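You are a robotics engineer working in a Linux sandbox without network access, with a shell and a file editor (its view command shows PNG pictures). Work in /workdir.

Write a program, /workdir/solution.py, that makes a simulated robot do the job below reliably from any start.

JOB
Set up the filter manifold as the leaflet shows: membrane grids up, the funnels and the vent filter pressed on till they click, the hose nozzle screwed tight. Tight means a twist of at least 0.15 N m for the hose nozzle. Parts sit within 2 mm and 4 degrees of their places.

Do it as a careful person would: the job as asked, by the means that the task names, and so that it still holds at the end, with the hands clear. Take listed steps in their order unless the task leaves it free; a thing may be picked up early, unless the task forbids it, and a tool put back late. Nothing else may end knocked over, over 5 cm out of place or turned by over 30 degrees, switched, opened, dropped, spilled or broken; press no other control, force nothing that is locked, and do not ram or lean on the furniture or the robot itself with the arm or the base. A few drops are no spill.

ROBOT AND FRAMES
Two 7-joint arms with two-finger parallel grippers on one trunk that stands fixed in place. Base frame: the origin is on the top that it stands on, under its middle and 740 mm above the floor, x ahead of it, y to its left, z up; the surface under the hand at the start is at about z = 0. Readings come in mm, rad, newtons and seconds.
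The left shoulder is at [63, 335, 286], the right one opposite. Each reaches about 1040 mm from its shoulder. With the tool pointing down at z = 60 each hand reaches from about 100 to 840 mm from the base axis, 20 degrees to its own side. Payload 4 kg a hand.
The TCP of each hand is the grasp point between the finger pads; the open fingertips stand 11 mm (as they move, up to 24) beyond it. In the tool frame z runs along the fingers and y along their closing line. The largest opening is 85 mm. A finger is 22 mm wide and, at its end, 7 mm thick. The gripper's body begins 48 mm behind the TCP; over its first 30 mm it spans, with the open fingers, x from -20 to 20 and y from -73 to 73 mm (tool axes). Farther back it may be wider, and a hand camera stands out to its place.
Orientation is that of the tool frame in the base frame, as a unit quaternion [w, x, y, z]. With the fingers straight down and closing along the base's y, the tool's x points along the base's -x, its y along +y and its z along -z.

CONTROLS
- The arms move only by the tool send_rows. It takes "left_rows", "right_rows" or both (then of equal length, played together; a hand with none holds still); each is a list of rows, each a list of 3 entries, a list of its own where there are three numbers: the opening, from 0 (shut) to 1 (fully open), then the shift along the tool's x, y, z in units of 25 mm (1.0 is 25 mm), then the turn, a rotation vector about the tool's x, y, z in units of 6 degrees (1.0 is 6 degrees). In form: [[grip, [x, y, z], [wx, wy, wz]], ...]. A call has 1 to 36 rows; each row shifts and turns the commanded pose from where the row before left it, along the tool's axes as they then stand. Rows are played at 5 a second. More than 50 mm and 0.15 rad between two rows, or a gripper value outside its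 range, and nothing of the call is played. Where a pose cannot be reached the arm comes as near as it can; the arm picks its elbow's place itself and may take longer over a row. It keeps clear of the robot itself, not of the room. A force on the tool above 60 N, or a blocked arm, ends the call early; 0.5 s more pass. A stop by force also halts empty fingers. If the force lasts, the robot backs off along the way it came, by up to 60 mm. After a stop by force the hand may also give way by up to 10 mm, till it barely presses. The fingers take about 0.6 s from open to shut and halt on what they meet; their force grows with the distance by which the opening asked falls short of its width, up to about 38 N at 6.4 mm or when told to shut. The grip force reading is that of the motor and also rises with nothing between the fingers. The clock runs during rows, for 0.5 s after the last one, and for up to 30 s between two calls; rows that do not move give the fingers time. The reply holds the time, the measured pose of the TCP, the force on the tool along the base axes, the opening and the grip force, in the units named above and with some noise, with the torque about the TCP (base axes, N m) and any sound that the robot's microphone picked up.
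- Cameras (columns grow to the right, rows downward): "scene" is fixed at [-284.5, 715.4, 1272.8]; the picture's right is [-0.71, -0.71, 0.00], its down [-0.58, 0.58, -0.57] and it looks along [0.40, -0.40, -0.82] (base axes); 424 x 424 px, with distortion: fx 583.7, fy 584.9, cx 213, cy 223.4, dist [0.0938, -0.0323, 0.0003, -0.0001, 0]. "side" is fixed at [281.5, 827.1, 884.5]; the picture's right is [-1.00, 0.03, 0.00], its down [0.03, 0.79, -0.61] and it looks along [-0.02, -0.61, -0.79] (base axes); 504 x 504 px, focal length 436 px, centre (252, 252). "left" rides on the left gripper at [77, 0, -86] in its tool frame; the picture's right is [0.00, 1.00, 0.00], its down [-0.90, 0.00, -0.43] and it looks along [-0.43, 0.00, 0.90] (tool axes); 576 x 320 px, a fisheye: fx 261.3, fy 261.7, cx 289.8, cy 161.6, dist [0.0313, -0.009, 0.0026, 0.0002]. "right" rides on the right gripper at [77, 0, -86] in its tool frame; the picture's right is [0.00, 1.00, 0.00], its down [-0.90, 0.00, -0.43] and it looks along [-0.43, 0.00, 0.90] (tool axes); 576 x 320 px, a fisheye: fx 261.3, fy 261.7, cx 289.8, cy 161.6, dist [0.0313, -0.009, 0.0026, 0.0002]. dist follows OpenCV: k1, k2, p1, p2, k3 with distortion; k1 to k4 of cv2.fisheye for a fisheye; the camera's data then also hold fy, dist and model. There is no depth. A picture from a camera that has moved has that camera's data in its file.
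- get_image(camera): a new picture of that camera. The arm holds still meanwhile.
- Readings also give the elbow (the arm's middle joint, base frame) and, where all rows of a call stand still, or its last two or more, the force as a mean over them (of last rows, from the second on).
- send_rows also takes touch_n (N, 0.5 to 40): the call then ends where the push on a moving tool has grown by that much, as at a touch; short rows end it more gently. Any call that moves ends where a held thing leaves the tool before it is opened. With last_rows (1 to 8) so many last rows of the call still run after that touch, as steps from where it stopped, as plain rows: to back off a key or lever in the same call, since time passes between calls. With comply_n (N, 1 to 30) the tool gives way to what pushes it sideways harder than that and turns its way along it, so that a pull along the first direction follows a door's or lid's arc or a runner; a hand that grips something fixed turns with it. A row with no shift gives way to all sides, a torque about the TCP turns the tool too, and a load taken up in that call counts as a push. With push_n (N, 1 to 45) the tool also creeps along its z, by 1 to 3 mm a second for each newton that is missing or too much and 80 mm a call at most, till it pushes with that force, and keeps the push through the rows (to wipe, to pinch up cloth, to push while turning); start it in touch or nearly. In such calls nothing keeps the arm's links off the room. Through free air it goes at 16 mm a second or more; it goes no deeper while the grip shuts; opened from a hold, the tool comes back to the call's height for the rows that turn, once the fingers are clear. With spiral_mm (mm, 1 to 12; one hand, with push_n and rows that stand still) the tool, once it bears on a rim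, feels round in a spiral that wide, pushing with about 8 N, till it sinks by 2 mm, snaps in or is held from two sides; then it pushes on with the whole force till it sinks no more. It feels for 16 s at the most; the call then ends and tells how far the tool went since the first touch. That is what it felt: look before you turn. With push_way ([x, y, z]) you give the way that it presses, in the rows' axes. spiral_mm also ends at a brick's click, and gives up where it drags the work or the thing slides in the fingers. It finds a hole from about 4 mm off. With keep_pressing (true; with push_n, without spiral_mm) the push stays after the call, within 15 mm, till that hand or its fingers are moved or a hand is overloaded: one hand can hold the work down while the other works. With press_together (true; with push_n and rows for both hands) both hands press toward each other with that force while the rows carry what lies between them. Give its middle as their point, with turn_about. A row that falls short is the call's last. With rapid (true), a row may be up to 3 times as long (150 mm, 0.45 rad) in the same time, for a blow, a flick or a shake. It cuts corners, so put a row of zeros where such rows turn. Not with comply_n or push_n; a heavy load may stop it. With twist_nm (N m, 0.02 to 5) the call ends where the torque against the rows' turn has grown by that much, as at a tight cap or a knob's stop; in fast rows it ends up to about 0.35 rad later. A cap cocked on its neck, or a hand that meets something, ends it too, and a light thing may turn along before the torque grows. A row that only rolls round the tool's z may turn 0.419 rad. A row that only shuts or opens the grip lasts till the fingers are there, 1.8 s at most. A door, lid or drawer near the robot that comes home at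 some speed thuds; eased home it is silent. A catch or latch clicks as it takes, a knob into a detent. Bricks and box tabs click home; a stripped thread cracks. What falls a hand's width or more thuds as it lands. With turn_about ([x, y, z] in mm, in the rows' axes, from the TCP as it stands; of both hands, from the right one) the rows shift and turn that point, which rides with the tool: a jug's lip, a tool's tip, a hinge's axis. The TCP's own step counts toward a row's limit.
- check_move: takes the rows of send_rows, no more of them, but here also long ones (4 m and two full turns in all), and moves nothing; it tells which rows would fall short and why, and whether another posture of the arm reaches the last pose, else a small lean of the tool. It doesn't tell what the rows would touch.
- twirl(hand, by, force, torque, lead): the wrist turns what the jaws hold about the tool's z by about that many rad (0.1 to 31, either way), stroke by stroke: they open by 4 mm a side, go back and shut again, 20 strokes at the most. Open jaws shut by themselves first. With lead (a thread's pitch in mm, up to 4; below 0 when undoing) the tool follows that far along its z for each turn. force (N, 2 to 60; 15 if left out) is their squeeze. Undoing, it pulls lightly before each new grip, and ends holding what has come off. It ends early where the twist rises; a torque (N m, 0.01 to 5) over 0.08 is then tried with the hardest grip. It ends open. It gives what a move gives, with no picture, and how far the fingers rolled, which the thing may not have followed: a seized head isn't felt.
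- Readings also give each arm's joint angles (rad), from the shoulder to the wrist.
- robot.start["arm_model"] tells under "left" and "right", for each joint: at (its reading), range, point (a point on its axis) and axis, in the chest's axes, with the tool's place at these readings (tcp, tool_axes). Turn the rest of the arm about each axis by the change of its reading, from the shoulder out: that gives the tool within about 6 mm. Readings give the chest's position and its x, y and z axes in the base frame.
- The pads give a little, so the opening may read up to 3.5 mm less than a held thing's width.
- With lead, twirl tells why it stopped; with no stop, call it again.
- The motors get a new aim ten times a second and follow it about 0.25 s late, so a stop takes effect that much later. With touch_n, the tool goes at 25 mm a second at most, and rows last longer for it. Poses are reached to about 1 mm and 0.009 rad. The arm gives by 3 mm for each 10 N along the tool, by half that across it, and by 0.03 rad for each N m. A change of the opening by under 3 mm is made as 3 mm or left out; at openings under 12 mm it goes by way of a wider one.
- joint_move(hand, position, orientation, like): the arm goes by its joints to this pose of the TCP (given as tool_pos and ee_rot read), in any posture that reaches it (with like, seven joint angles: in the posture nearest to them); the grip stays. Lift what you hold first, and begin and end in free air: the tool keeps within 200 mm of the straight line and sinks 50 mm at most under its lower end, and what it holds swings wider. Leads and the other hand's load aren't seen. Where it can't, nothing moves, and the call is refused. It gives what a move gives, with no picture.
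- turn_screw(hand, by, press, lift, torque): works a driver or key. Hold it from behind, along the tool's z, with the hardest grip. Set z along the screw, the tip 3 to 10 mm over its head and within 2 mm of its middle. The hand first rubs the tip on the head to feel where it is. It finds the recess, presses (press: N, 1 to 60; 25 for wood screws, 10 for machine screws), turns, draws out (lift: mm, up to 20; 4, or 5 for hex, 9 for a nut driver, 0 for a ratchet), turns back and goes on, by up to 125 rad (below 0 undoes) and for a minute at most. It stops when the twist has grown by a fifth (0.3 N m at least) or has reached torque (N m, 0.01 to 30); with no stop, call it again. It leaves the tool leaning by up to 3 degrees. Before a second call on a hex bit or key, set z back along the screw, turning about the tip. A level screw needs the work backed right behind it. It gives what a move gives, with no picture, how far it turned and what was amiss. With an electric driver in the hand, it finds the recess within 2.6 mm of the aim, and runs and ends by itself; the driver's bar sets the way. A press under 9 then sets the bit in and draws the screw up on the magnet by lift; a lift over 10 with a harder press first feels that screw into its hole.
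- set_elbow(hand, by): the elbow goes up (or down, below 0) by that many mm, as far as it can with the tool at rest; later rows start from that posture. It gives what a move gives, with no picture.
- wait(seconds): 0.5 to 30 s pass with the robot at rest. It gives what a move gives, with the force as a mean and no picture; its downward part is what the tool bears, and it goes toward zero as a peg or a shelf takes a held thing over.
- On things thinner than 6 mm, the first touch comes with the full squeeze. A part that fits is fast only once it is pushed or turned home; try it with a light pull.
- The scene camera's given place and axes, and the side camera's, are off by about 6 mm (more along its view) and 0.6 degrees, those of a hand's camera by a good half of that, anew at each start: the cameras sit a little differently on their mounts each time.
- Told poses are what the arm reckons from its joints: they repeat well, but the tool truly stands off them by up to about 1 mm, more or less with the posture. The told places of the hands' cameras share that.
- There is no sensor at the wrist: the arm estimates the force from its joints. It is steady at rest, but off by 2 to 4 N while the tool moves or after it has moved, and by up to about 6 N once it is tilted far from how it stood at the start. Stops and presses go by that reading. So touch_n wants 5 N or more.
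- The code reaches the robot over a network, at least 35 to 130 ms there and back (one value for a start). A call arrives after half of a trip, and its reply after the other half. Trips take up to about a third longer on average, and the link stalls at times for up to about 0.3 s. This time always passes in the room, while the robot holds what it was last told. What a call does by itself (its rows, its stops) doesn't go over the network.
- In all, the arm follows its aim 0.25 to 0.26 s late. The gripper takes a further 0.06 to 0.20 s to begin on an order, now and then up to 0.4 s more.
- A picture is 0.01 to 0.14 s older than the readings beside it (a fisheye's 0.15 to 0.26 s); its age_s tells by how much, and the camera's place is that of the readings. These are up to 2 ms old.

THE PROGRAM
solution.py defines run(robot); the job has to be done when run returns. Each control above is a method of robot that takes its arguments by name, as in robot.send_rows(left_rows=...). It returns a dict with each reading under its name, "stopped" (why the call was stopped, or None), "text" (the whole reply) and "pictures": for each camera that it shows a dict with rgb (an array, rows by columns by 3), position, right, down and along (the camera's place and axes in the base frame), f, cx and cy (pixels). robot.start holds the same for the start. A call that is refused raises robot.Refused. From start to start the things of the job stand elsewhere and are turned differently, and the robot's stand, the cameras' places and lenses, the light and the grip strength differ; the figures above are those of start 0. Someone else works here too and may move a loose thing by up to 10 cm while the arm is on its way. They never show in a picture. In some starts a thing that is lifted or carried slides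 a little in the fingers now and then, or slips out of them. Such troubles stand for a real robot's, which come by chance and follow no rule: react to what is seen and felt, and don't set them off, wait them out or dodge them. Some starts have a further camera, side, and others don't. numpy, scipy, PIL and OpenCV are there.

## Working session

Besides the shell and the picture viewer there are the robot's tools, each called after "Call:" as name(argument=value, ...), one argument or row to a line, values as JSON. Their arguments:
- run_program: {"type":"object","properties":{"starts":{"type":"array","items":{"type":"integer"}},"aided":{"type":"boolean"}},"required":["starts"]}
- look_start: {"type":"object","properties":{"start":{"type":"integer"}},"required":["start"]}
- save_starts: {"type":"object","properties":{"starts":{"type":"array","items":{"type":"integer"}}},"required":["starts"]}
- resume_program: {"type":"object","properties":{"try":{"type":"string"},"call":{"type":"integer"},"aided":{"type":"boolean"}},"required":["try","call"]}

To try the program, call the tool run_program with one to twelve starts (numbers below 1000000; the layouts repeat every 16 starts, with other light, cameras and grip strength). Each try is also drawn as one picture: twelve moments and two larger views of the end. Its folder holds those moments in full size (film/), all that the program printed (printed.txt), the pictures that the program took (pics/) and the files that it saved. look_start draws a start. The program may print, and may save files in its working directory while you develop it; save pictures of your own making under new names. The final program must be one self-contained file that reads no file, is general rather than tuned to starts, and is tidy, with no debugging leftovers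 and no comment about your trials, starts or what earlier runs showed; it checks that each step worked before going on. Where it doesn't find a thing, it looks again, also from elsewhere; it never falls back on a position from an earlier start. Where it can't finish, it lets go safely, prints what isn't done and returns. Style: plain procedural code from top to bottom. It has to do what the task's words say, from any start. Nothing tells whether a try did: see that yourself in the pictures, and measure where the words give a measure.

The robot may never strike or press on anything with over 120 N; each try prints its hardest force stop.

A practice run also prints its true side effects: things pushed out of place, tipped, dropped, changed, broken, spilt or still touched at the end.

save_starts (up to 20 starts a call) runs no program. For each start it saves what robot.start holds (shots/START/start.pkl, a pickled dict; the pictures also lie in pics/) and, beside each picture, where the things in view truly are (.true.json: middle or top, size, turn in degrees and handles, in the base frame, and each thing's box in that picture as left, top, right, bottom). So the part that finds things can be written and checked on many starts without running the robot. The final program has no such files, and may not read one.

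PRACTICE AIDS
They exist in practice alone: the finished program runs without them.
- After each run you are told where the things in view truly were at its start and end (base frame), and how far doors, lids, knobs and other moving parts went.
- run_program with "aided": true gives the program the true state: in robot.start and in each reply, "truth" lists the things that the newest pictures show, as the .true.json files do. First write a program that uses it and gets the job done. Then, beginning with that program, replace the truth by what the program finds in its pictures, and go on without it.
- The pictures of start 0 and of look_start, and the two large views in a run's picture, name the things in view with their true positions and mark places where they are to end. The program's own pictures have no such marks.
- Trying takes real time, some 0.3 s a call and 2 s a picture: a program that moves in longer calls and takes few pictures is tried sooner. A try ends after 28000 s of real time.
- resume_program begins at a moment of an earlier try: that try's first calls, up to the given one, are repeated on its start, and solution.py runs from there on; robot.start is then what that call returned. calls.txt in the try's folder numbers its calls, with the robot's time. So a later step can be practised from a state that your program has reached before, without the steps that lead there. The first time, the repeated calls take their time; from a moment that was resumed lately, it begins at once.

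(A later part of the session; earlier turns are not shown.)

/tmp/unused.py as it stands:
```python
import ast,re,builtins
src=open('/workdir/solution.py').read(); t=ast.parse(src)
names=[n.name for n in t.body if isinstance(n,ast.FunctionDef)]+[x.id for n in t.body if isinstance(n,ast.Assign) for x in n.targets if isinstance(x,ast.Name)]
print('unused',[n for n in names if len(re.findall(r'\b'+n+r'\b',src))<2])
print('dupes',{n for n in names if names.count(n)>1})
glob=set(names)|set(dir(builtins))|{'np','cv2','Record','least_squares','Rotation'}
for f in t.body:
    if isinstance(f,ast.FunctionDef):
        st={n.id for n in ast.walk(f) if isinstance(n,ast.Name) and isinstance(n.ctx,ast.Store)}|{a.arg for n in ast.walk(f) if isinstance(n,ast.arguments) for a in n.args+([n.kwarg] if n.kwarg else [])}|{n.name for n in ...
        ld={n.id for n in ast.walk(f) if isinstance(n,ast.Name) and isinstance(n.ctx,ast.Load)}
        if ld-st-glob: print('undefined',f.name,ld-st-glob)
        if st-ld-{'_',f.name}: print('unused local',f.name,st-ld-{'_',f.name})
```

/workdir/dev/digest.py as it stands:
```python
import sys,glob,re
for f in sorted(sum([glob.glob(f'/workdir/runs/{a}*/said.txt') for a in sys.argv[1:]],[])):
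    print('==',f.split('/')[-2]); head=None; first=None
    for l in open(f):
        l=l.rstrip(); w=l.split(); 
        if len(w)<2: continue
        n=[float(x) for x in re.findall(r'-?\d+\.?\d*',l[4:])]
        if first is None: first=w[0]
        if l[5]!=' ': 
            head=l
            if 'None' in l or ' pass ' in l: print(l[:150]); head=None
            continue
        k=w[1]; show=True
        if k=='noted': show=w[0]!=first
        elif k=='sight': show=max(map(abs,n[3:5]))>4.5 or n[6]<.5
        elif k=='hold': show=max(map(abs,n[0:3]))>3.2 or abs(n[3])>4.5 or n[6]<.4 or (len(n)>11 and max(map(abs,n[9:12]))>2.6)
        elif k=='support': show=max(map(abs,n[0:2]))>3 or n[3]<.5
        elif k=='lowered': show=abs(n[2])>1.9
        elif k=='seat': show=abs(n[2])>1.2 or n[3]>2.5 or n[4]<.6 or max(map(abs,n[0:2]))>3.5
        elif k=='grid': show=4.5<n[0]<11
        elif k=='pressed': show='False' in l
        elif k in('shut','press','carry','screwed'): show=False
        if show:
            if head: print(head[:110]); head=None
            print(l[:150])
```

```bash
cd /workdir/dev && python3 digest.py 056 | grep -v "noted\|straighten\| direct \|drift" | cut -c1-200 | head -90
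```

```text
== 056_start124
  57 manifold [231.8 -198.5 93.2] l[-1.6 1.0 -1.3 0.28 -0.05 -0.10] r[1.7 0.89 4.5 -0.19 0.32 -0.09] [482.0 -1
 382   lowered [-0.50 -0.51 24.6 -0.23 0.10 -0.24] [0.30 -0.30 -0.10] True False
 443   hold [1.4 0.02 -11.0] [23.8 -0.01 5.3] 0.37 0.58 40.0 err [-1.0 3.0 9.9] tilt 25 1
== 056_start125
 261   lowered [0.33 -0.78 11.5 0.04 -0.06 0.02] [0.10 -1.9 1.5] True False
 294   seat [-0.31 0.77 -1.6] 0.82 0.98 err [-0.80 -1.4 -1.6] tilt 1 0
 311   seat [-0.87 0.42 -1.7] 1.7 0.98 err [-0.60 -0.90 -1.7] tilt 2 0
 428   hold [-1.7 0.94 0.38] [1.6 -0.37 0.02] 0.37 0.58 39.2 err [-0.10 -1.3 -0.80] tilt 2 1
== 056_start126
  55 manifold [251.4 96.9 93.3] l[1.2 0.50 0.64 -0.02 0.10 0.23] r[2.4 0.37 0.59 0.25 0.10 -0.10] [474.0 64.0 
 271   lowered [-0.04 1.0 -2.1 -0.02 -0.33 0.43] [-1.9 4.7 -3.1] True True
 348   lowered [-0.21 1.5 10.9 -0.03 -0.42 -0.03] [2.2 1.3 -2.6] True False
 352   seat [0.82 1.1 -1.6] 0.77 0.89 err [-0.20 -0.10 -1.6] tilt 1 0
 368   lowered [0.23 -0.04 23.8 0.03 -0.34 -0.03] [-0.60 -1.4 0.10] True False
 387   lowered [-0.03 -0.49 25.0 -0.07 0.12 -0.02] [0.10 0.60 -1.5] True False
 474   hold [-3.4 0.11 2.1] [4.8 0.64 0.19] 0.52 0.69 40.0 err [1.8 -0.40 -1.7] tilt 5 3
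 481   seat [0.06 0.95 1.5] 1.3 0.88 err [-0.20 0.70 1.5] tilt 1 0
== 056_start127
  57 manifold [207.2 111.5 96.3] l[0.76 2.3 5.9 -0.24 -0.14 0.19] r[-0.65 -1.6 0.56 0.02 0.03 0.29] [450.0 160
 392   seat [-0.03 0.04 -1.5] 0.65 0.98 err [0.20 1.1 -1.5] tilt 1 0
 403   NOT PICKED None None [0.89 0.60 2.0 0.53 0.09 -0.24] [-2 33 38 138 -46 27 49]
 411   examine bung [285.0 459.1 14.5] [279.6 443.9 53.0] [0.19 -0.25 -0.95] 0.09 err [-5.6 30.2 23.7] tilt 162 70
 421   likely 4 [288.0 412.0 16.0] 0.55 err [-3.0 49.1 14.5] tilt 0 70
 427   examine bung [288.0 412.0 15.9] [290.5 397.3 9.8] [-0.13 0.93 0.34] 0.65 err [0.50 1.3 -0.20] tilt 70 70
 444   seat [-1.1 0.03 -1.4] 1.2 0.94 err [-0.70 0.70 -1.4] tilt 1 0
 469   lowered [0.07 0.12 2.6 0.15 -0.04 -0.11] [0.60 0.00 2.7] True False
 486   lowered [-0.01 -0.66 25.7 -0.08 -0.13 0.02] [0.00 1.2 0.60] True False
 505   lowered [0.46 -0.10 26.0 -0.08 -0.13 0.07] [-1.4 -0.20 1.3] True False
 587   seat [0.05 -0.12 -1.6] 0.99 0.91 err [0.20 -0.30 -1.6] tilt 1 0
== 056_start128
  55 manifold [212.0 106.8 87.1] l[-2.5 3.3 3.1 0.05 -0.10 -0.28] r[3.1 -0.93 -2.3 -0.10 0.14 -0.38] [434.0 48
  65   SLIP [351.8 -100.6 81.8]
  65   NOT PICKED None stopped in row 8 (right hand): the held thing left the tool; the commanded pose is now the measured one [-0.23 -0.29 -55.4 0.10
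  74   examine hose nozzle [351.6 -100.9 17.5] [373.1 -99.0 57.2] [-0.17 -0.49 -0.86] 0.08 err [-29.5 18.7 27.2] tilt 149 108
  85   likely 4 [396.0 -126.0 13.0] 0.48 err [-47.4 27.1 26.5] tilt 0 108
  91   examine hose nozzle [396.0 -126.0 12.8] [380.7 -117.8 17.7] [0.83 -0.47 -0.31] 0.61 err [-0.90 0.40 -0.70] tilt 108 108
  91   PASS left 120.0 -16.0 [378.1 -111.3 37.1 -21.7 11.3 -14.6] 7.2
  91 hose nozzle -165 pass  t 198.2
 117   taken 27.5 [-2.1 -2.3 -2.8] 25.9
 369   seat [-1.1 0.52 -1.4] 1.8 0.93 err [-1.6 0.50 -1.4] tilt 2 0
 426   lowered [0.02 0.12 25.1 0.03 -0.01 -0.00] [-1.3 -1.2 1.3] True False
 427   lowered [-0.08 0.22 24.9 0.03 -0.01 -0.00] [0.00 0.10 0.20] True False
 428   spiral [-1.5 -0.18 -0.57 -0.08 -0.53 -0.66] [0.10 1.4 -0.90] False
 444   hold [-0.77 -0.02 -4.1] [0.58 0.19 -0.08] 0.33 0.73 47.2 err [-0.40 -0.40 -0.40] tilt 1 2
== 056_start129
 451   lowered [0.27 -0.71 25.4 0.37 0.11 0.14] [-0.70 0.20 0.40] True False
 545   hold [0.21 0.37 -9.9] [0.36 -0.16 0.00] 0.33 0.60 54.5 err [0.90 0.30 2.0] tilt 0 0
 551   lowered [-0.10 -0.01 2.6 -0.23 0.02 -0.46] [0.30 0.90 1.9] True False
== 056_start130
  60 manifold [249.7 106.7 90.8] l[0.62 -0.95 -6.8 -0.06 -0.05 -0.07] r[1.2 -4.6 1.6 -0.41 -0.01 -0.23] [474.0
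 561   sight funnel [220.5 -221.1 0.00] [6.5 8.9 0.00] 0.02 err [0.50 57.9 0.00] tilt 0 0
 573   likely 76 [220.0 -280.0 34.0] 0.57 [408.0 -270.0 28.0] 0.28 [412.0 -300.0 28.0] 0.27 [402.0 -196.0 28.0] 0.26 err [0.50 57.9 34.0] tilt 0 0
 579   examine funnel [220.0 -280.0 34.0] [220.3 -279.8 -0.01] [-0.00 -0.00 1.00] 0.61 err [0.10 -0.90 -0.00] tilt 0 0
 579   ring 34.8 0.00
 607   lowered [-0.17 0.05 2.0 0.22 -0.19 0.05] [-0.50 0.00 2.7] True False
== 056_start131
 300   support cup [-4.4 -0.34 -0.01] 0.90
 319   support cup [-3.3 -0.47 0.00] 0.89
 370   lowered [-0.24 -0.04 26.6 -0.17 -0.22 -0.25] [1.3 1.7 0.80] True False
 371   lowered [0.16 -0.54 25.9 -0.17 -0.22 -0.25] [-1.8 2.8 0.90] True False
 372   spiral [0.66 1.4 8.4 -0.18 0.15 -0.23] [-2.4 -0.10 1.4] False
 416   lowered [-0.08 0.11 25.9 -0.08 -0.11 -0.16] [-0.50 1.0 2.8] True False
== 056_start132
  56 manifold [206.6 12.1 78.3] l[-0.21 0.28 4.2 -0.37 0.09 0.15] r[-1.2 -1.4 0.10 -0.08 0.21 -0.08] [434.0 0.
 249   hold [-2.2 -1.2 -0.37] [1.6 -1.2 -0.08] 0.28 0.72 35.1 err [1.3 1.0 -0.40] tilt 2 2
 277   lowered [-0.51 -0.39 10.9 0.38 -0.08 0.03] [-2.2 0.30 -1.5] True False
 282   seat [-1.5 -0.48 -2.0] 1.5 0.92 err [-0.90 0.60 -2.0] tilt 1 0
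 346   lowered [-0.38 -0.26 27.1 0.27 -0.03 0.02] [-1.7 -0.30 0.30] True False
 347   lowered [0.12 -0.06 26.1 0.27 -0.11 0.16] [0.90 -0.20 -2.0] True False
 348   spiral [-3.8 -0.66 1.5 3.5 -0.23 0.57] [6.4 -2.9 6.8] False
 374   lowered [-0.78 -0.19 26.9 -0.23 0.09 -0.12] [-0.50 0.10 0.90] True False
 375   lowered [0.02 -0.29 26.5 -0.23 0.09 -0.12] [-0.30 0.20 -0.60] True False
 376   spiral [-3.0 -0.69 1.4 3.1 0.44 1.2] [4.9 -6.3 5.3] False
 463   SLIP [226.4 109.1 163.0]
 463   LINE UP stopped in row 4 (right hand): the held thing left the tool; the commanded pose is now the measured one [-0.04 0.21 -6.1 0.00 0.02 -0.0
 478   likely 16 [332.0 262.0 25.0] 0.40 [474.0 90.0 3.0] 0.22 [478.0 120.0 25.0] 0.21 [342.0 324.0 25.0] 0.21 err [0.40 -7.9 29.0] tilt 0 8
 589   pressed 16 36.5 False
 595   lowered [-0.40 -0.20 31.6 -0.00 -0.00 -0.00] [0.30 -0.70 0.60] True False
 615   pressed 19 23.3 False
 624   examine funnel [224.7 112.0 161.0] [226.5 110.0 127.4] [0.02 -0.02 1.00] 0.48 err [2.1 1.4 -1.6] tilt 2 0
 624   ring 8.4 0.00
 639   support membrane [1.4 -3.3 0.01] 0.87
== 056_start133
 269   hold [-0.16 -0.16 -0.11] [-0.08 -0.13 0.04] 0.87 0.82 35.5 err [-3.4 -2.3 -1.0] tilt 0 0
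 269   support socket [-1.8 -3.3 -0.01] 0.94
 287   sight bung [164.2 514.9 -0.01] [-13.8 -13.1 -0.01] 0.00 err [43.2 36.9 -0.00] tilt 0 70
 296   likely 4 [120.0 478.0 16.0] 0.70 err [43.2 36.9 14.5] tilt 0 70
 302   examine bung [120.0 478.0 15.9] [108.9 470.0 10.8] [0.77 0.53 0.36] 0.74 err [-0.60 0.00 1.1] tilt 69 70
 334   hold [-1.6 0.08 1.6] [0.55 -0.08 -0.34] 0.75 0.84 28.9 err [-2.9 -1.5 -0.20] tilt 1 0
```

```bash
cd /workdir/dev && python3 digest.py 056 | grep -v "noted\|straighten\| direct \|drift" | cut -c1-200 | tail -n +88 | head -40; ./build.sh final; grep -n "say(\|#D\|pickle\|truth" ../solution.py; python3 /tmp/unused.py; cp ../solution.py old/final_057.py; mkdir -p old/v057; cp a_head.py b_motion.py c_vision.py d_find.py e_plan.py f_job.py old/v057/; md5sum ../solution.py; diff old/final_054.py ../solution.py
```

```text
 296   likely 4 [120.0 478.0 16.0] 0.70 err [43.2 36.9 14.5] tilt 0 70
 302   examine bung [120.0 478.0 15.9] [108.9 470.0 10.8] [0.77 0.53 0.36] 0.74 err [-0.60 0.00 1.1] tilt 69 70
 334   hold [-1.6 0.08 1.6] [0.55 -0.08 -0.34] 0.75 0.84 28.9 err [-2.9 -1.5 -0.20] tilt 1 0
 381   lowered [-0.52 0.56 23.9 -0.08 0.02 0.23] [0.10 0.00 2.5] True False
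== 056_start134
  58 manifold [207.7 99.9 81.9] l[1.6 0.17 7.2 0.18 -0.08 -0.22] r[1.5 -0.73 6.7 0.01 0.51 -0.16] [442.0 0.00 
 346   hold [1.9 -0.79 2.4] [-0.63 0.06 0.00] 0.31 0.78 47.6 err [0.30 -1.0 -2.5] tilt 0 1
 350   lowered [0.18 -0.26 -2.2 -0.08 0.02 0.04] [-0.40 -0.90 0.80] True False
 368   lowered [0.06 -0.07 25.2 -0.34 -0.13 -0.19] [-0.90 0.00 2.1] True False
 369   lowered [0.06 -0.17 25.2 -0.34 -0.01 -0.30] [0.30 -0.30 0.10] True False
 370   spiral [-0.64 0.13 -1.3 -0.12 -0.13 0.04] [0.80 0.40 0.20] False
 383   hold [0.63 0.18 0.04] [-0.74 0.71 0.12] 0.75 0.71 47.9 err [-0.30 -2.8 -0.10] tilt 1 3
 388   lowered [-0.07 -0.45 25.0 -0.01 -0.03 -0.05] [-0.60 -1.0 -0.20] True False
 428   support filter base [-0.58 3.8 -0.02] 0.86
 455   support filter base [-0.95 3.4 -0.02] 0.88
== 056_start135
 246   hold [-2.1 0.16 0.52] [1.3 1.6 -0.32] 0.76 0.79 35.6 err [-2.0 -3.5 -1.0] tilt 2 3
 339   lowered [0.24 -0.30 24.9 0.03 0.33 -0.24] [1.9 -0.40 1.5] True False
 340   lowered [0.34 -0.40 24.8 0.03 0.33 -0.24] [-0.10 0.40 -0.20] True False
 341   spiral [0.14 1.5 -1.9 0.03 -0.75 -0.17] [-2.4 0.20 0.50] False
 367   lowered [-0.37 -0.30 24.4 -0.17 0.28 0.21] [1.0 1.4 0.00] True False
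1725 ../solution.py
unused ['run']
dupes set()
undefined grid {'ranges'}
unused local swing_to {None}
8ceab192027d2c72e03ed31492f5b06a  ../solution.py
62,63c62,63
<         outline=[(0, 10.3), (27.3, 10.3), (28.5, 68), (27.1, 0), (0, 0)],
<         rings=[(28.5, 68), (26.6, 68), (27.1, 0), (27.2, 10), (17.8, 10.3)], colour='clear', tinted=[(25, 8), (25, 60)]),
---
>         outline=[(0, 10.3), (27.6, 10.3), (28.8, 68), (27.4, 0), (0, 0)],
>         rings=[(28.8, 68), (26.9, 68), (27.4, 0), (27.5, 10), (18, 10.3)], colour='clear', tinted=[(25, 8), (25, 60)]),
1535a1536,1550
> def note_drift(view, port):
>     """Notes how far, within its play, the top part has come to rest off the place where its support was seen."""
>     support, part = stack_on(port)[-2:]
>     foot, _, _ = refine([view], fitted_shape(part.kind), part.foot, UP, np.diag([1, 1, 0.2]))
>     job.drifts[part.kind, port] = np.clip(foot - support.foot, -1.2, 1.2) * [1, 1, 0]
> 
> 
> def aim_for(kind, support):
>     """Where a part's foot is to bear. A funnel draws its stack along as it clicks, so it is aimed to undo the drift."""
>     aim = np.append(support.foot[:2], PARTS[kind].bears)
>     if kind == 'funnel':
>         return aim - job.drifts['filter base', support.port] - job.drifts['membrane', support.port]
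>     return aim
> 
> 
1556c1571
<             exact = poses_for(grip_for(hold), np.append(foot[:2], part.bears), UP, goal[3] - grip[3])
---
>             exact = poses_for(grip_for(hold), aim_for(kind, support), UP, goal[3] - grip[3])
1633c1648,1652
<     elif not (kind in RESTING and note_seated([look(hand)], kind, port)):
---
>         return
>     view = look(hand)
>     if kind in RESTING and note_seated([view], kind, port):
>         note_drift(view, port)
>     else:
1695c1714,1715
<                      table_colours={hand: [] for hand in HANDS}, lost_at=np.zeros(3), lost_axis=UP)
---
>                      table_colours={hand: [] for hand in HANDS}, drifts=dict.fromkeys(STEPS, np.zeros(3)),
>                      lost_at=np.zeros(3), lost_axis=UP)
```

```bash
cd /workdir/dev && sed -n 1,140p ../solution.py
```

```text
"""Sets up the filter manifold: hose nozzle, vent filter, bungs, bases, membranes, funnels.

Lengths are in mm and angles in degrees. A tool pose is [x, y, z, yaw, lean, roll]: yaw is the
heading of the hand's camera side, and a positive lean lifts that side. Every part is a body of
revolution, given by its foot (the middle of its underside) and its axis.
"""
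from types import SimpleNamespace as Record

import cv2
import numpy as np
from scipy.optimize import least_squares
from scipy.spatial.transform import Rotation

HANDS = ('left', 'right')
OTHER = {'left': 'right', 'right': 'left'}
SIDE = {'left': 1, 'right': -1}
COLUMN = {'left': np.array([60., 330.]), 'right': np.array([60., -330.])}
UP = np.array([0., 0., 1.])
FLIP = np.diag([1., -1., -1.])
CAMERA = np.array([77., 0., -86.])  # in the tool frame
WRIST = 309.5  # behind the TCP
TRAVEL_HEIGHT = 300
SWING_HEIGHT = 380  # height at which an arm may change its posture
MEETING = np.array([340., 0., 420.])  # where a part passes from hand to hand
HOVER = 55  # height over a grip from which the part is looked at
SPARE = 14  # how much wider than a part the fingers open
STROKE = 45  # turn of one screwing stroke
THREAD = 1125  # turn that takes the hose nozzle over its whole thread
TWIST = 0.2  # N m to which the hose nozzle is tightened

# outline: the cut through the body as (radius, height); rings: the circles that show as edges;
# tinted: circles that show its colour.
SHAPES = {
    'cup': Record(
        outline=[(0, 85), (12.6, 85), (12.6, 100.5), (14, 102), (18, 102), (18, 78.5), (0, 78.5)],
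        rings=[(18, 102), (12.6, 100.5), (18, 78.5)], colour='grey', tinted=[(15.5, 102)]),
    'stud': Record(
        outline=[(0, 79), (5, 79), (5, 68), (11, 68), (11, 58), (0, 58)],
        rings=[(5, 79), (11, 68)], colour='grey', tinted=[(3, 79), (8, 68)]),
    'socket': Record(
        outline=[(0, 63), (4.2, 63), (4.2, 74.5), (5.5, 76), (9.2, 76), (9.2, 58), (0, 58)],
        rings=[(9.2, 76), (4.3, 74.5)], colour='grey', tinted=[(7, 76)]),
    'hose nozzle': Record(
        outline=[(0, 30), (3.3, 30), (3.3, 42), (5.2, 42), (5.5, 20), (14, 16), (14, 0), (0, 0)],
        rings=[(14, 16), (14, 0), (5.2, 42), (3.3, 42)], colour='yellow', tinted=[(10, 8), (3, 27)]),
    'vent filter': Record(
        outline=[(0, 45), (3.1, 45), (3.6, 30.5), (19, 27), (19, 17), (3.7, 13.5), (3.7, 0), (0, 0)],
        rings=[(19, 27), (19, 17), (3.1, 45), (3.6, 30), (3.7, 14), (3.2, 0)], colour='yellow', tinted=[(16, 22)]),
    'bung': Record(
        outline=[(4.7, 0), (4.7, 29), (5.5, 30), (17.4, 30), (17.4, 15), (11.7, 15), (11.3, 0)],
        rings=[(17.4, 30), (5.1, 29.4), (17.3, 15.2), (11.3, 0), (4.7, 0)], colour='red', tinted=[(14, 22), (9, 7)]),
    'filter base': Record(
        outline=[(0, 43), (21, 43), (21, 46), (23.9, 46), (23.9, 32), (4, 32), (4, 0), (0, 0)],
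        rings=[(23.8, 46), (21, 45.8), (23.9, 32), (3.2, 43.4)], colour='white', tinted=[(20, 39), (10, 39)]),
    'membrane': Record(
        outline=[(0, 6), (20, 6), (20, 0), (0, 0)],
        rings=[(20, 6), (20, 0)], colour='white', tinted=[(17, 3), (8, 3)]),
    'covered base': Record(
        outline=[(0, 6), (20, 6), (20, 3), (23.9, 3), (23.9, -11), (0, -11)],
        rings=[(20, 6), (23.8, 3), (23.9, -11)], colour='white', tinted=[(17, 6), (8, 6)]),
    'funnel': Record(
        outline=[(0, 10.3), (27.6, 10.3), (28.8, 68), (27.4, 0), (0, 0)],
        rings=[(28.8, 68), (26.9, 68), (27.4, 0), (27.5, 10), (18, 10.3)], colour='clear', tinted=[(25, 8), (25, 60)]),
}

# width: across the gripped band; band: the heights of that band; low: the lowest place for a
# fingertip; waist: the height at which it is held for turning over; stands: the foot's height where
# the part is laid out; entry, bears and seat: the foot's height where it passes its support's rim,
# where it comes to bear and where it is home; clear: the least score that counts as seeing it.
PARTS = {
    'hose nozzle': Record(width=28, band=(0, 16), low=2, waist=8, stands=0, entry=79, bears=73, seat=68, clear=0.4),
    'vent filter': Record(width=38, band=(17, 27), low=15, waist=22, stands=5, entry=76, bears=64, seat=63, clear=0.4),
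    'bung': Record(width=35, band=(15, 30), low=17, waist=22, stands=0, entry=102, bears=86, seat=86, clear=0.4),
    'filter base': Record(width=48, band=(32, 46), low=27, waist=39, stands=5, entry=116, bears=88, seat=88, clear=0.5),
    'membrane': Record(width=40, band=(0, 6), low=0.5, waist=3, stands=22, entry=134, bears=133.5, seat=131, clear=0.7),
    'funnel': Record(width=57, band=(42, 68), low=42, waist=24, stands=0, entry=137, bears=128.5, seat=127, clear=0.35),
}
RESTING = ('bung', 'filter base', 'membrane')  # the parts that neither click nor screw on
RIMS = {'vent filter': 12, 'funnel': 27.5}  # the parts that click, and the radius at which their top bears a finger

# What stands under each laid-out part: a block's half length, half width and top, and a post's radius and top.
STANDS = {'vent filter': ([0, 0, 0], 35, 18), 'filter base': ([33, 25, 26], 0, 0), 'membrane': ([33, 25, 7], 13, 22)}

# Half of the manifold's pipe and one of its legs, as boxes (low and high corner) in its own frame.
BODY = [([-9, -10.5, 33], [200, 10.5, 63]), ([-9, -15, 37.5], [200, 15, 63]),
        ([192, -50, 0], [208, 50, 30]), ([192, -34, 0], [208, 34, 70])]

# Ports go by their distance from the manifold's middle toward the vent.
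PORTS = {-165: 'stud', -100: 'cup', 0: 'cup', 100: 'cup', 165: 'socket'}
STACKS = {'stud': ['hose nozzle'], 'socket': ['vent filter'], 'cup': ['bung', 'filter base', 'membrane', 'funnel']}
STEPS = [(kind, port) for kind in PARTS for port, name in PORTS.items() if kind in STACKS[name]]

# Places (x, y, yaw) from which the left hand looks over its side of the table, in rounds; the right hand mirrors them.
LOOKOUTS = [[(300, 110, 0), (300, 330, 0), (270, 540, 0)],
            [(130, 600, 70), (430, 480, 20), (230, 150, -70)],
            [(400, 0, -30), (400, 280, 120), (330, 660, 40)]]

job = Record()


# ---------------------------------------------------------------- geometry

def wrap(angle):
    return (angle + 180) % 360 - 180


def unit(vector):
    return vector / (np.linalg.norm(vector, axis=-1, keepdims=True) + 1e-12)


def heading(angle):
    return np.stack([np.cos(np.radians(angle)), np.sin(np.radians(angle)), 0 * np.asarray(angle)], -1)


def yaw_of(vector):
    return np.degrees(np.arctan2(vector[..., 1], vector[..., 0]))


def angle_between(a, b):
    return np.degrees(np.arccos(np.clip(a @ b, -1, 1)))


def turn_about_z(angle):
    return Rotation.from_euler('z', angle, degrees=True).as_matrix()


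def grid(*ranges):
    return np.stack(np.meshgrid(*ranges, indexing='ij'), -1).reshape(-1, len(ranges)).astype(float)


def frame_of(axis):
    """The base axes, tipped the shortest way till their z lies along the given axis."""
    hinge = unit(np.cross(UP, axis) + [1e-7, 0, 0])
    return Rotation.from_rotvec(hinge * angle_between(axis, UP), degrees=True).as_matrix()


def circles(rings, count):
    spokes = heading(np.arange(count) * 360 / count)
    return np.vstack([radius * spokes + height * UP for radius, height in rings])
```

```bash
cd /workdir/dev && sed -n 1380,1725p ../solution.py
```

```text
def lower_onto(hand, goal, touch=7):
    """Lowers the hand till it bears on something; gives its height over the goal."""
    job.rest_force = reading(hand, 'force')
    move(hand, shifted(goal, -6 * UP), 2, touch_n=touch)
    return -gap_to(hand, goal)[2]


def ease_off(hand):
    if push_of(hand) > 3:
        nudge(hand, 0.3 * (push_of(hand) - 2) * UP)


def put_down(plan, upright):
    """Sets the held part down in the open, as it lay or upright; upright it goes to an empty stand if it has one."""
    hand, kind, grip = plan.hand, plan.part.kind, grip_for(plan.hold if upright else plan.as_it_lay)
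    homes = [stand.foot for stand in job.stands if upright and stand.kind == kind and not things_at(stand.foot)]
    options = [(*best_pose(hand, kind, grip, foot, UP), foot) for foot in [*homes, *open_places()]]
    _, goal, foot = min(options, key=lambda option: max(option[0], 8))
    stopped = all(travel(hand, shifted(goal, HOVER * UP)) and holds(hand, plan) for _ in range(2))
    if reading(hand, 'grip_width') < 4:
        return
    if stopped:
        goal = shifted(tool_pose(hand), gap_to(hand, goal)[2] * UP)
        foot = reading(hand, 'tool_pos') * [1, 1, 0]
    else:
        settle(hand, shifted(goal, 25 * UP))
    lower_onto(hand, goal)
    ease_off(hand)
    job.lost_at, job.lost_axis = foot + 20 * UP, held_place(tool_pose(hand), plan.hold)[1]
    let_go(hand, plan.width + 3)
    examine(kind, job.lost_at)


def draw_out(part):
    """Draws a part that can't be lifted toward the open table, and looks where it went."""
    plan = plan_drawing(part)
    forget(part)
    if plan:
        hand, back = plan.hand, -40 * axes_of(plan.goal)[:, 2]
        job.opening[hand] = opening = plan.width and plan.width + SPARE
        if not travel(hand, shifted(plan.goal, back)):
            settle(hand, shifted(plan.goal, back))
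            move(hand, plan.goal, 5, touch_n=8)
            if opening:
                set_opening(hand, 0)
            else:
                lower_onto(hand, plan.goal)
                nudge(hand, -2 * UP)
            nudge(hand, plan.shift - 2 * UP * (not opening), 5, touch_n=15)
            if not opening or reading(hand, 'grip_width') > 4:
                job.lost_at = centre_of(part) - gap_to(hand, plan.goal)[:3]
            set_opening(hand, opening)
        nudge(hand, back, 10)
    examine(part.kind, job.lost_at)


def free_up(part):
    """Gets a part that can't be fitted as it lies to stand upright, or at least to lie in the open."""
    job.leaflet[0] -= min(leaflet_distance(hull_of(part.kind, part.foot, part.axis)).min(), 0) / 0.81  # it ends at the part
    level_grips = [(0, hand, grip_on(part.kind, 0)) for hand in HANDS]
    plan = (plan_passing(part, level_grips, 2.5) if part.axis[2] < 0.9 else None) or plan_clearing(part)
    job.refused = []
    if plan is None:
        draw_out(part)
    elif pick_up(plan):
        put_down(plan, plan.meeting is not None and hand_over(plan))


def measure_hold(views, kind, hold):
    """How the part sits in the hand of the first view, where it may have slid or swung; None if it isn't seen."""
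    pose, width = views[0].pose, views[0].width
    axes, tool = axes_of(pose), pose[:3]
    views = [squeezed(view, pose, min((width + 0.3) / PARTS[kind].width, 1)) for view in views]
    foot, axis = held_place(pose, hold)
    pivot = tool + (fingertip(width) - 6) * axes[:, 2]
    slides = grid(np.arange(-12, 13), [-1, 0, 1], np.arange(-12, 19, 1.5)) @ axes.T
    guesses = []
    for swing in range(-36, 37, 3):
        turn = Rotation.from_rotvec(swing * axes[:, 1], degrees=True)
        feet = pivot + turn.apply(foot - pivot) + slides
        scores = edge_match(views, kind, feet, turn.apply(axis))
        guesses.append((scores.max(), feet[scores.argmax()], turn.apply(axis)))
    turns = np.array([1.5 * axes[:, 0], 2 * axes[:, 1]])
    shifts = np.array([2 * axes[:, 0], axes[:, 1], 6 * unit(foot - views[0].eye[0])])
    fits = [refine(views, kind, foot, axis, (axes * [1, 0.5, 0.3]).T, turns / 2)]
    fits += [refine(views, kind, *guess[1:], shifts, turns) for guess in sorted(guesses, key=lambda guess: -guess[0])[:4]]
    scores = np.array([edge_match(views, kind, foot[None], axis)[0] + share for foot, axis, share in fits]) / 2
    scores -= [0.004 * angle_between(fit[1], axis) for fit in fits]  # a disc looks much the same at two tilts
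    scores[0] += 0.04
    gripped, (foot, axis, _) = foot + np.mean(PARTS[kind].band) * axis, fits[scores.argmax()]
    if len(views) == 1:  # one picture tells the distance only roughly, and a part seldom slides sideways
        ray, slide = unit(gripped - views[0].place), foot + np.mean(PARTS[kind].band) * axis - gripped
        foot = foot - ray * np.clip(0.5 * slide[:2] @ ray[:2] / (ray[:2] @ ray[:2] + 0.15), -2, 2)
    return ((foot - tool) @ axes, axis @ axes) if scores.max() > 0.3 else None


def take_over(plan):
    """The other hand takes hold of the part that is held out to it; says whether it has it."""
    giver, taker, (giving, taking) = plan.hand, OTHER[plan.hand], plan.meeting
    back = -axes_of(taking)[:, 2]
    set_opening(taker, plan.width + 10)
    if not swing_to(taker, shifted(taking, 90 * back)) or move(taker, shifted(taking, 50 * back)):
        return False
    planned_foot, planned_axis = held_place(giving, plan.hold)
    plan.hold = measure_hold([look(giver), look(taker)], plan.part.kind, plan.hold) or plan.hold
    foot, axis = held_place(tool_pose(giver), plan.hold)
    turn = Rotation.from_rotvec(np.cross(planned_axis, axis)).as_matrix()
    goal = pose_of(foot + turn @ (taking[:3] - planned_foot), turn @ axes_of(taking))
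    if move(taker, [shifted(goal, 45 * turn @ back), goal], 5, touch_n=10) or settle(taker, goal):
        return False
    hold = hold_of(taker, foot, axis)
    set_opening(taker, 0)
    if holds(taker, plan):
        plan.hand, plan.hold, plan.meeting = taker, hold, None
    return plan.hand == taker


def hand_over(plan):
    """Passes the held part to the other hand and brings both arms back; says whether the other hand has it."""
    move(plan.hand, overhead(tool_pose(plan.hand), SWING_HEIGHT), 25)
    taken = swing_to(plan.hand, plan.meeting[0]) and holds(plan.hand, plan) and take_over(plan)
    job.busy, idle = plan.hand, OTHER[plan.hand]
    job.lost_at = reading(plan.hand, 'tool_pos')
    set_opening(idle, plan.width + 10)
    nudge(idle, -110 * axes_of(tool_pose(idle))[:, 2], 10)
    swing_to(idle, parking_pose(idle))
    swing_to(plan.hand, np.array([290, SIDE[plan.hand] * 100, SWING_HEIGHT, bearing(plan.hand, MEETING), 0, 0]))
    return taken and holds(plan.hand, plan)


# ---------------------------------------------------------------- fitting

def carry(plan, goal):
    """Takes the held part to the pose by the lowest way that is clear; gives why it was stopped, or None."""
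    hand, hull = plan.hand, hull_of(plan.part.kind, *plan.hold)[::3]
    spheres = np.vstack([hand_spheres(plan.width, 0), np.column_stack([hull, np.zeros(len(hull))])])
    for height in range(100, TRAVEL_HEIGHT, 25):
        way = crossing(hand, overhead(tool_pose(hand), height)[-1], overhead(goal, height)[-1])
        points = placed(spheres, way)
        room = np.minimum(room_round(points), points[..., 2] - 68) - spheres[:, 3]
        if room.min() > 12 and strain_of(hand, way).max() < 1:
            return travel(hand, goal, height)
    return travel(hand, goal)


def measure_support(view, kind, hold, support):
    """Where the support's axis is seen past the held part; None if the support isn't as it should be."""
    rings = hull_of(kind, *held_place(view.pose, hold)).reshape(-1, 24, 3)
    view = without(view, [np.vstack(pair) for pair in zip(rings, rings[1:])], 3)
    _, foot = best_near([view], fitted_shape(support.kind), support.foot, UP, 4, 0.5)
    foot, _, share = refine([view], fitted_shape(support.kind), foot, UP, np.diag([1, 1, 0.2]))
    if share < 0.4 or support.kind == 'membrane' and grid_shows(view, foot + 6 * UP, UP) is False:
        return None
    return foot


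def note_drift(view, port):
    """Notes how far, within its play, the top part has come to rest off the place where its support was seen."""
    support, part = stack_on(port)[-2:]
    foot, _, _ = refine([view], fitted_shape(part.kind), part.foot, UP, np.diag([1, 1, 0.2]))
    job.drifts[part.kind, port] = np.clip(foot - support.foot, -1.2, 1.2) * [1, 1, 0]


def aim_for(kind, support):
    """Where a part's foot is to bear. A funnel draws its stack along as it clicks, so it is aimed to undo the drift."""
    aim = np.append(support.foot[:2], PARTS[kind].bears)
    if kind == 'funnel':
        return aim - job.drifts['filter base', support.port] - job.drifts['membrane', support.port]
    return aim


def line_up(plan, support):
    """Carries the part to just over its support; gives the pose at which it will bear, or None."""
    hand, kind, part = plan.hand, plan.part.kind, PARTS[plan.part.kind]
    rise, as_gripped = part.entry - part.bears, plan.hold
    for _ in range(4):
        grip = grip_for(plan.hold)
        cost, goal = best_seating(hand, kind, grip, support)
        if np.isinf(cost):
            return None
        stopped = carry(plan, shifted(goal, (rise + 45) * UP - 25 * (grip[4] > -15) * heading(goal[3])))
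        if not holds(hand, plan):
            return None
        view = None if stopped else look(hand)
        hold = view and measure_hold([view], kind, as_gripped)
        if hold and angle_between(hold[1], plan.hold[1]) > 6:
            plan.hold = hold
            continue
        foot = measure_support(view, kind, hold, support) if hold else None
        if foot is not None:
            plan.hold, support.foot = hold, np.append(foot[:2], support.foot[2])
            exact = poses_for(grip_for(hold), aim_for(kind, support), UP, goal[3] - grip[3])
            stopped = move(hand, shifted(exact, (rise + 25) * UP)) or settle(hand, shifted(exact, (rise + 4) * UP))
            if not stopped and np.abs(gap_to(hand, shifted(exact, (rise + 4) * UP))).max() < 1.5:
                return exact
            nudge(hand, 30 * UP, 10)
        job.refused.append((hand, goal))
    return None


def insert(plan, support):
    """Lowers the part into its support, feeling round if it lands on the rim; says whether it is in."""
    hand, part, job.clicked = plan.hand, PARTS[plan.part.kind], False
    allowed = np.clip((part.entry - part.bears) * 0.6, 2.5, 6)
    for _ in range(3):
        goal = line_up(plan, support)
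        if goal is None:
            return False
        on_rim = all(lower_onto(hand, goal, touch) > allowed for touch in (7, 12))
        if on_rim and plan.part.kind != 'membrane' and holds(hand, plan) and not job.clicked:
            send(hand, still_rows(hand, 3), push_n=9, spiral_mm=4, push_way=(-axes_of(tool_pose(hand))[2]).tolist())
        if job.clicked or -gap_to(hand, goal)[2] < allowed and holds(hand, plan):
            return True
        nudge(hand, 30 * UP, 5)
    return False


def press_home(hand):
    """Presses down in short steps till the part clicks, and takes the push back."""
    for _ in range(20):
        if job.clicked or push_of(hand) > 35:
            break
        nudge(hand, -1.2 * UP)
    ease_off(hand)


def press_with_fingertips(hand, kind):
    """Presses on the top of a part that the fingers have just let go of."""
    set_opening(hand, 2 * RIMS[kind] - 7)
    lower_onto(hand, shifted(tool_pose(hand), -HOVER * UP))
    press_home(hand)
    job.opening[hand] = PARTS[kind].width + SPARE
    nudge(hand, 40 * UP, 10)


def screw_home(plan):
    """Turns the held part clockwise, stroke by stroke, over its whole thread and till three strokes
    in a row meet the twist; says whether they did. Such a stroke is kept short, as the pads slide in it."""
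    hand, grip, start = plan.hand, grip_for(plan.hold), tool_pose(plan.hand)
    stroke = poses_for(grip, held_place(start, plan.hold)[0], UP, start[3] - grip[3] - np.arange(0, STROKE + 1, 5))
    turned = tight = 0
    while turned < 2 * THREAD:
        tight = tight + 1 if send(hand, rows_to(hand, stroke[2], 10, 1.5), twist_nm=TWIST) else 0
        way = stroke[:5] if tight else stroke
        move(hand, way[3:])
        turned += 5 * (len(way) - 1)
        if tight >= 3 and turned >= THREAD:
            return True
        set_opening(hand, plan.width + 9)
        move(hand, way[::-1])
        move(hand, stroke[0])
        set_opening(hand, 0)
    return False


def finish(plan, port):
    """Makes the inserted part fast and lets go. It is noted as fitted by its click, its twist or its looks."""
    hand, kind = plan.hand, plan.part.kind
    if kind in RIMS:
        press_home(hand)
    ease_off(hand)
    tight = kind == 'hose nozzle' and screw_home(plan)
    let_go(hand, plan.width)
    if kind in RIMS and not job.clicked:
        press_with_fingertips(hand, kind)
    job.lost_at = seat_on(port, kind) + middle_of(kind) * UP
    if tight or kind in RIMS and job.clicked:
        job.things.append(Record(kind=kind, foot=seat_on(port, kind), axis=UP, port=port))
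        return
    view = look(hand)
    if kind in RESTING and note_seated([view], kind, port):
        note_drift(view, port)
    else:
        job.lost_axis = -UP  # a vent filter clicks with only one of its ends
        examine(kind, job.lost_at)


def review_port(port):
    """Makes sure of what a part is to be fitted on."""
    top = stack_on(port)[-1]
    if top.kind in PARTS:
        forget(top)
        examine(top.kind, centre_of(top))
    else:
        find_manifold_again()


def fit_part(kind, port):
    """One try at fitting a part of this kind on the port, or at getting one to lie so that it can be."""
    support = stack_on(port)[-1]
    parts = [part for part in loose(kind) if np.linalg.norm((centre_of(part) - support.foot)[:2]) < 40] or loose(kind)
    seatings = seating_grips(kind, support)
    plan = plan_fitting(parts, seatings) or plan_passing(parts[-1], seatings, 4)
    if plan is None:
        free_up(parts[-1])
    elif pick_up(plan):
        ready = plan.meeting is None or hand_over(plan)
        if ready and insert(plan, support):
            finish(plan, port)
        elif reading(plan.hand, 'grip_width') > 4:
            put_down(plan, ready)
            if ready:
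                review_port(port)


def set_up():
    """Works through the steps in their order, till all are done or one can't be."""
    tries = dict.fromkeys(STEPS, 0)
    while steps_left():
        kind, port = steps_left()[0]
        if tries[kind, port] >= 16:
            return
        tries[kind, port] += 1
        if missing(kind):
            search_for(kind)
            tries[kind, port] += 4 * missing(kind)
        else:
            fit_part(kind, port)


def withdraw():
    """Sets down whatever a hand still holds, and takes the arm away from the work."""
    for hand in HANDS:
        width = reading(hand, 'grip_width')
        if job.opening[hand] == 0 and width > 4:
            nudge(hand, (12 - reading(hand, 'tool_pos')[2]) * UP, 5, touch_n=8)
            let_go(hand, width)
    if job.busy:
        park(job.busy)


def run(robot):
    vars(job).update(robot=robot, reply=robot.start, busy='right', clicked=False, things=[], stands=[], refused=[],
                     opening={hand: 85 for hand in HANDS}, mount={hand: np.zeros(6) for hand in HANDS},
                     table_colours={hand: [] for hand in HANDS}, drifts=dict.fromkeys(STEPS, np.zeros(3)),
                     lost_at=np.zeros(3), lost_axis=UP)
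    try:
        if take_stock():
            set_up()
        else:
            print('The manifold was not found.')
    except robot.Refused as reason:
        print(f'The robot refused a call: {reason}')
    withdraw()
    for kind, port in steps_left():
        print(f'Not done: the {kind} on the port at {port} mm from the middle of the manifold.')
```

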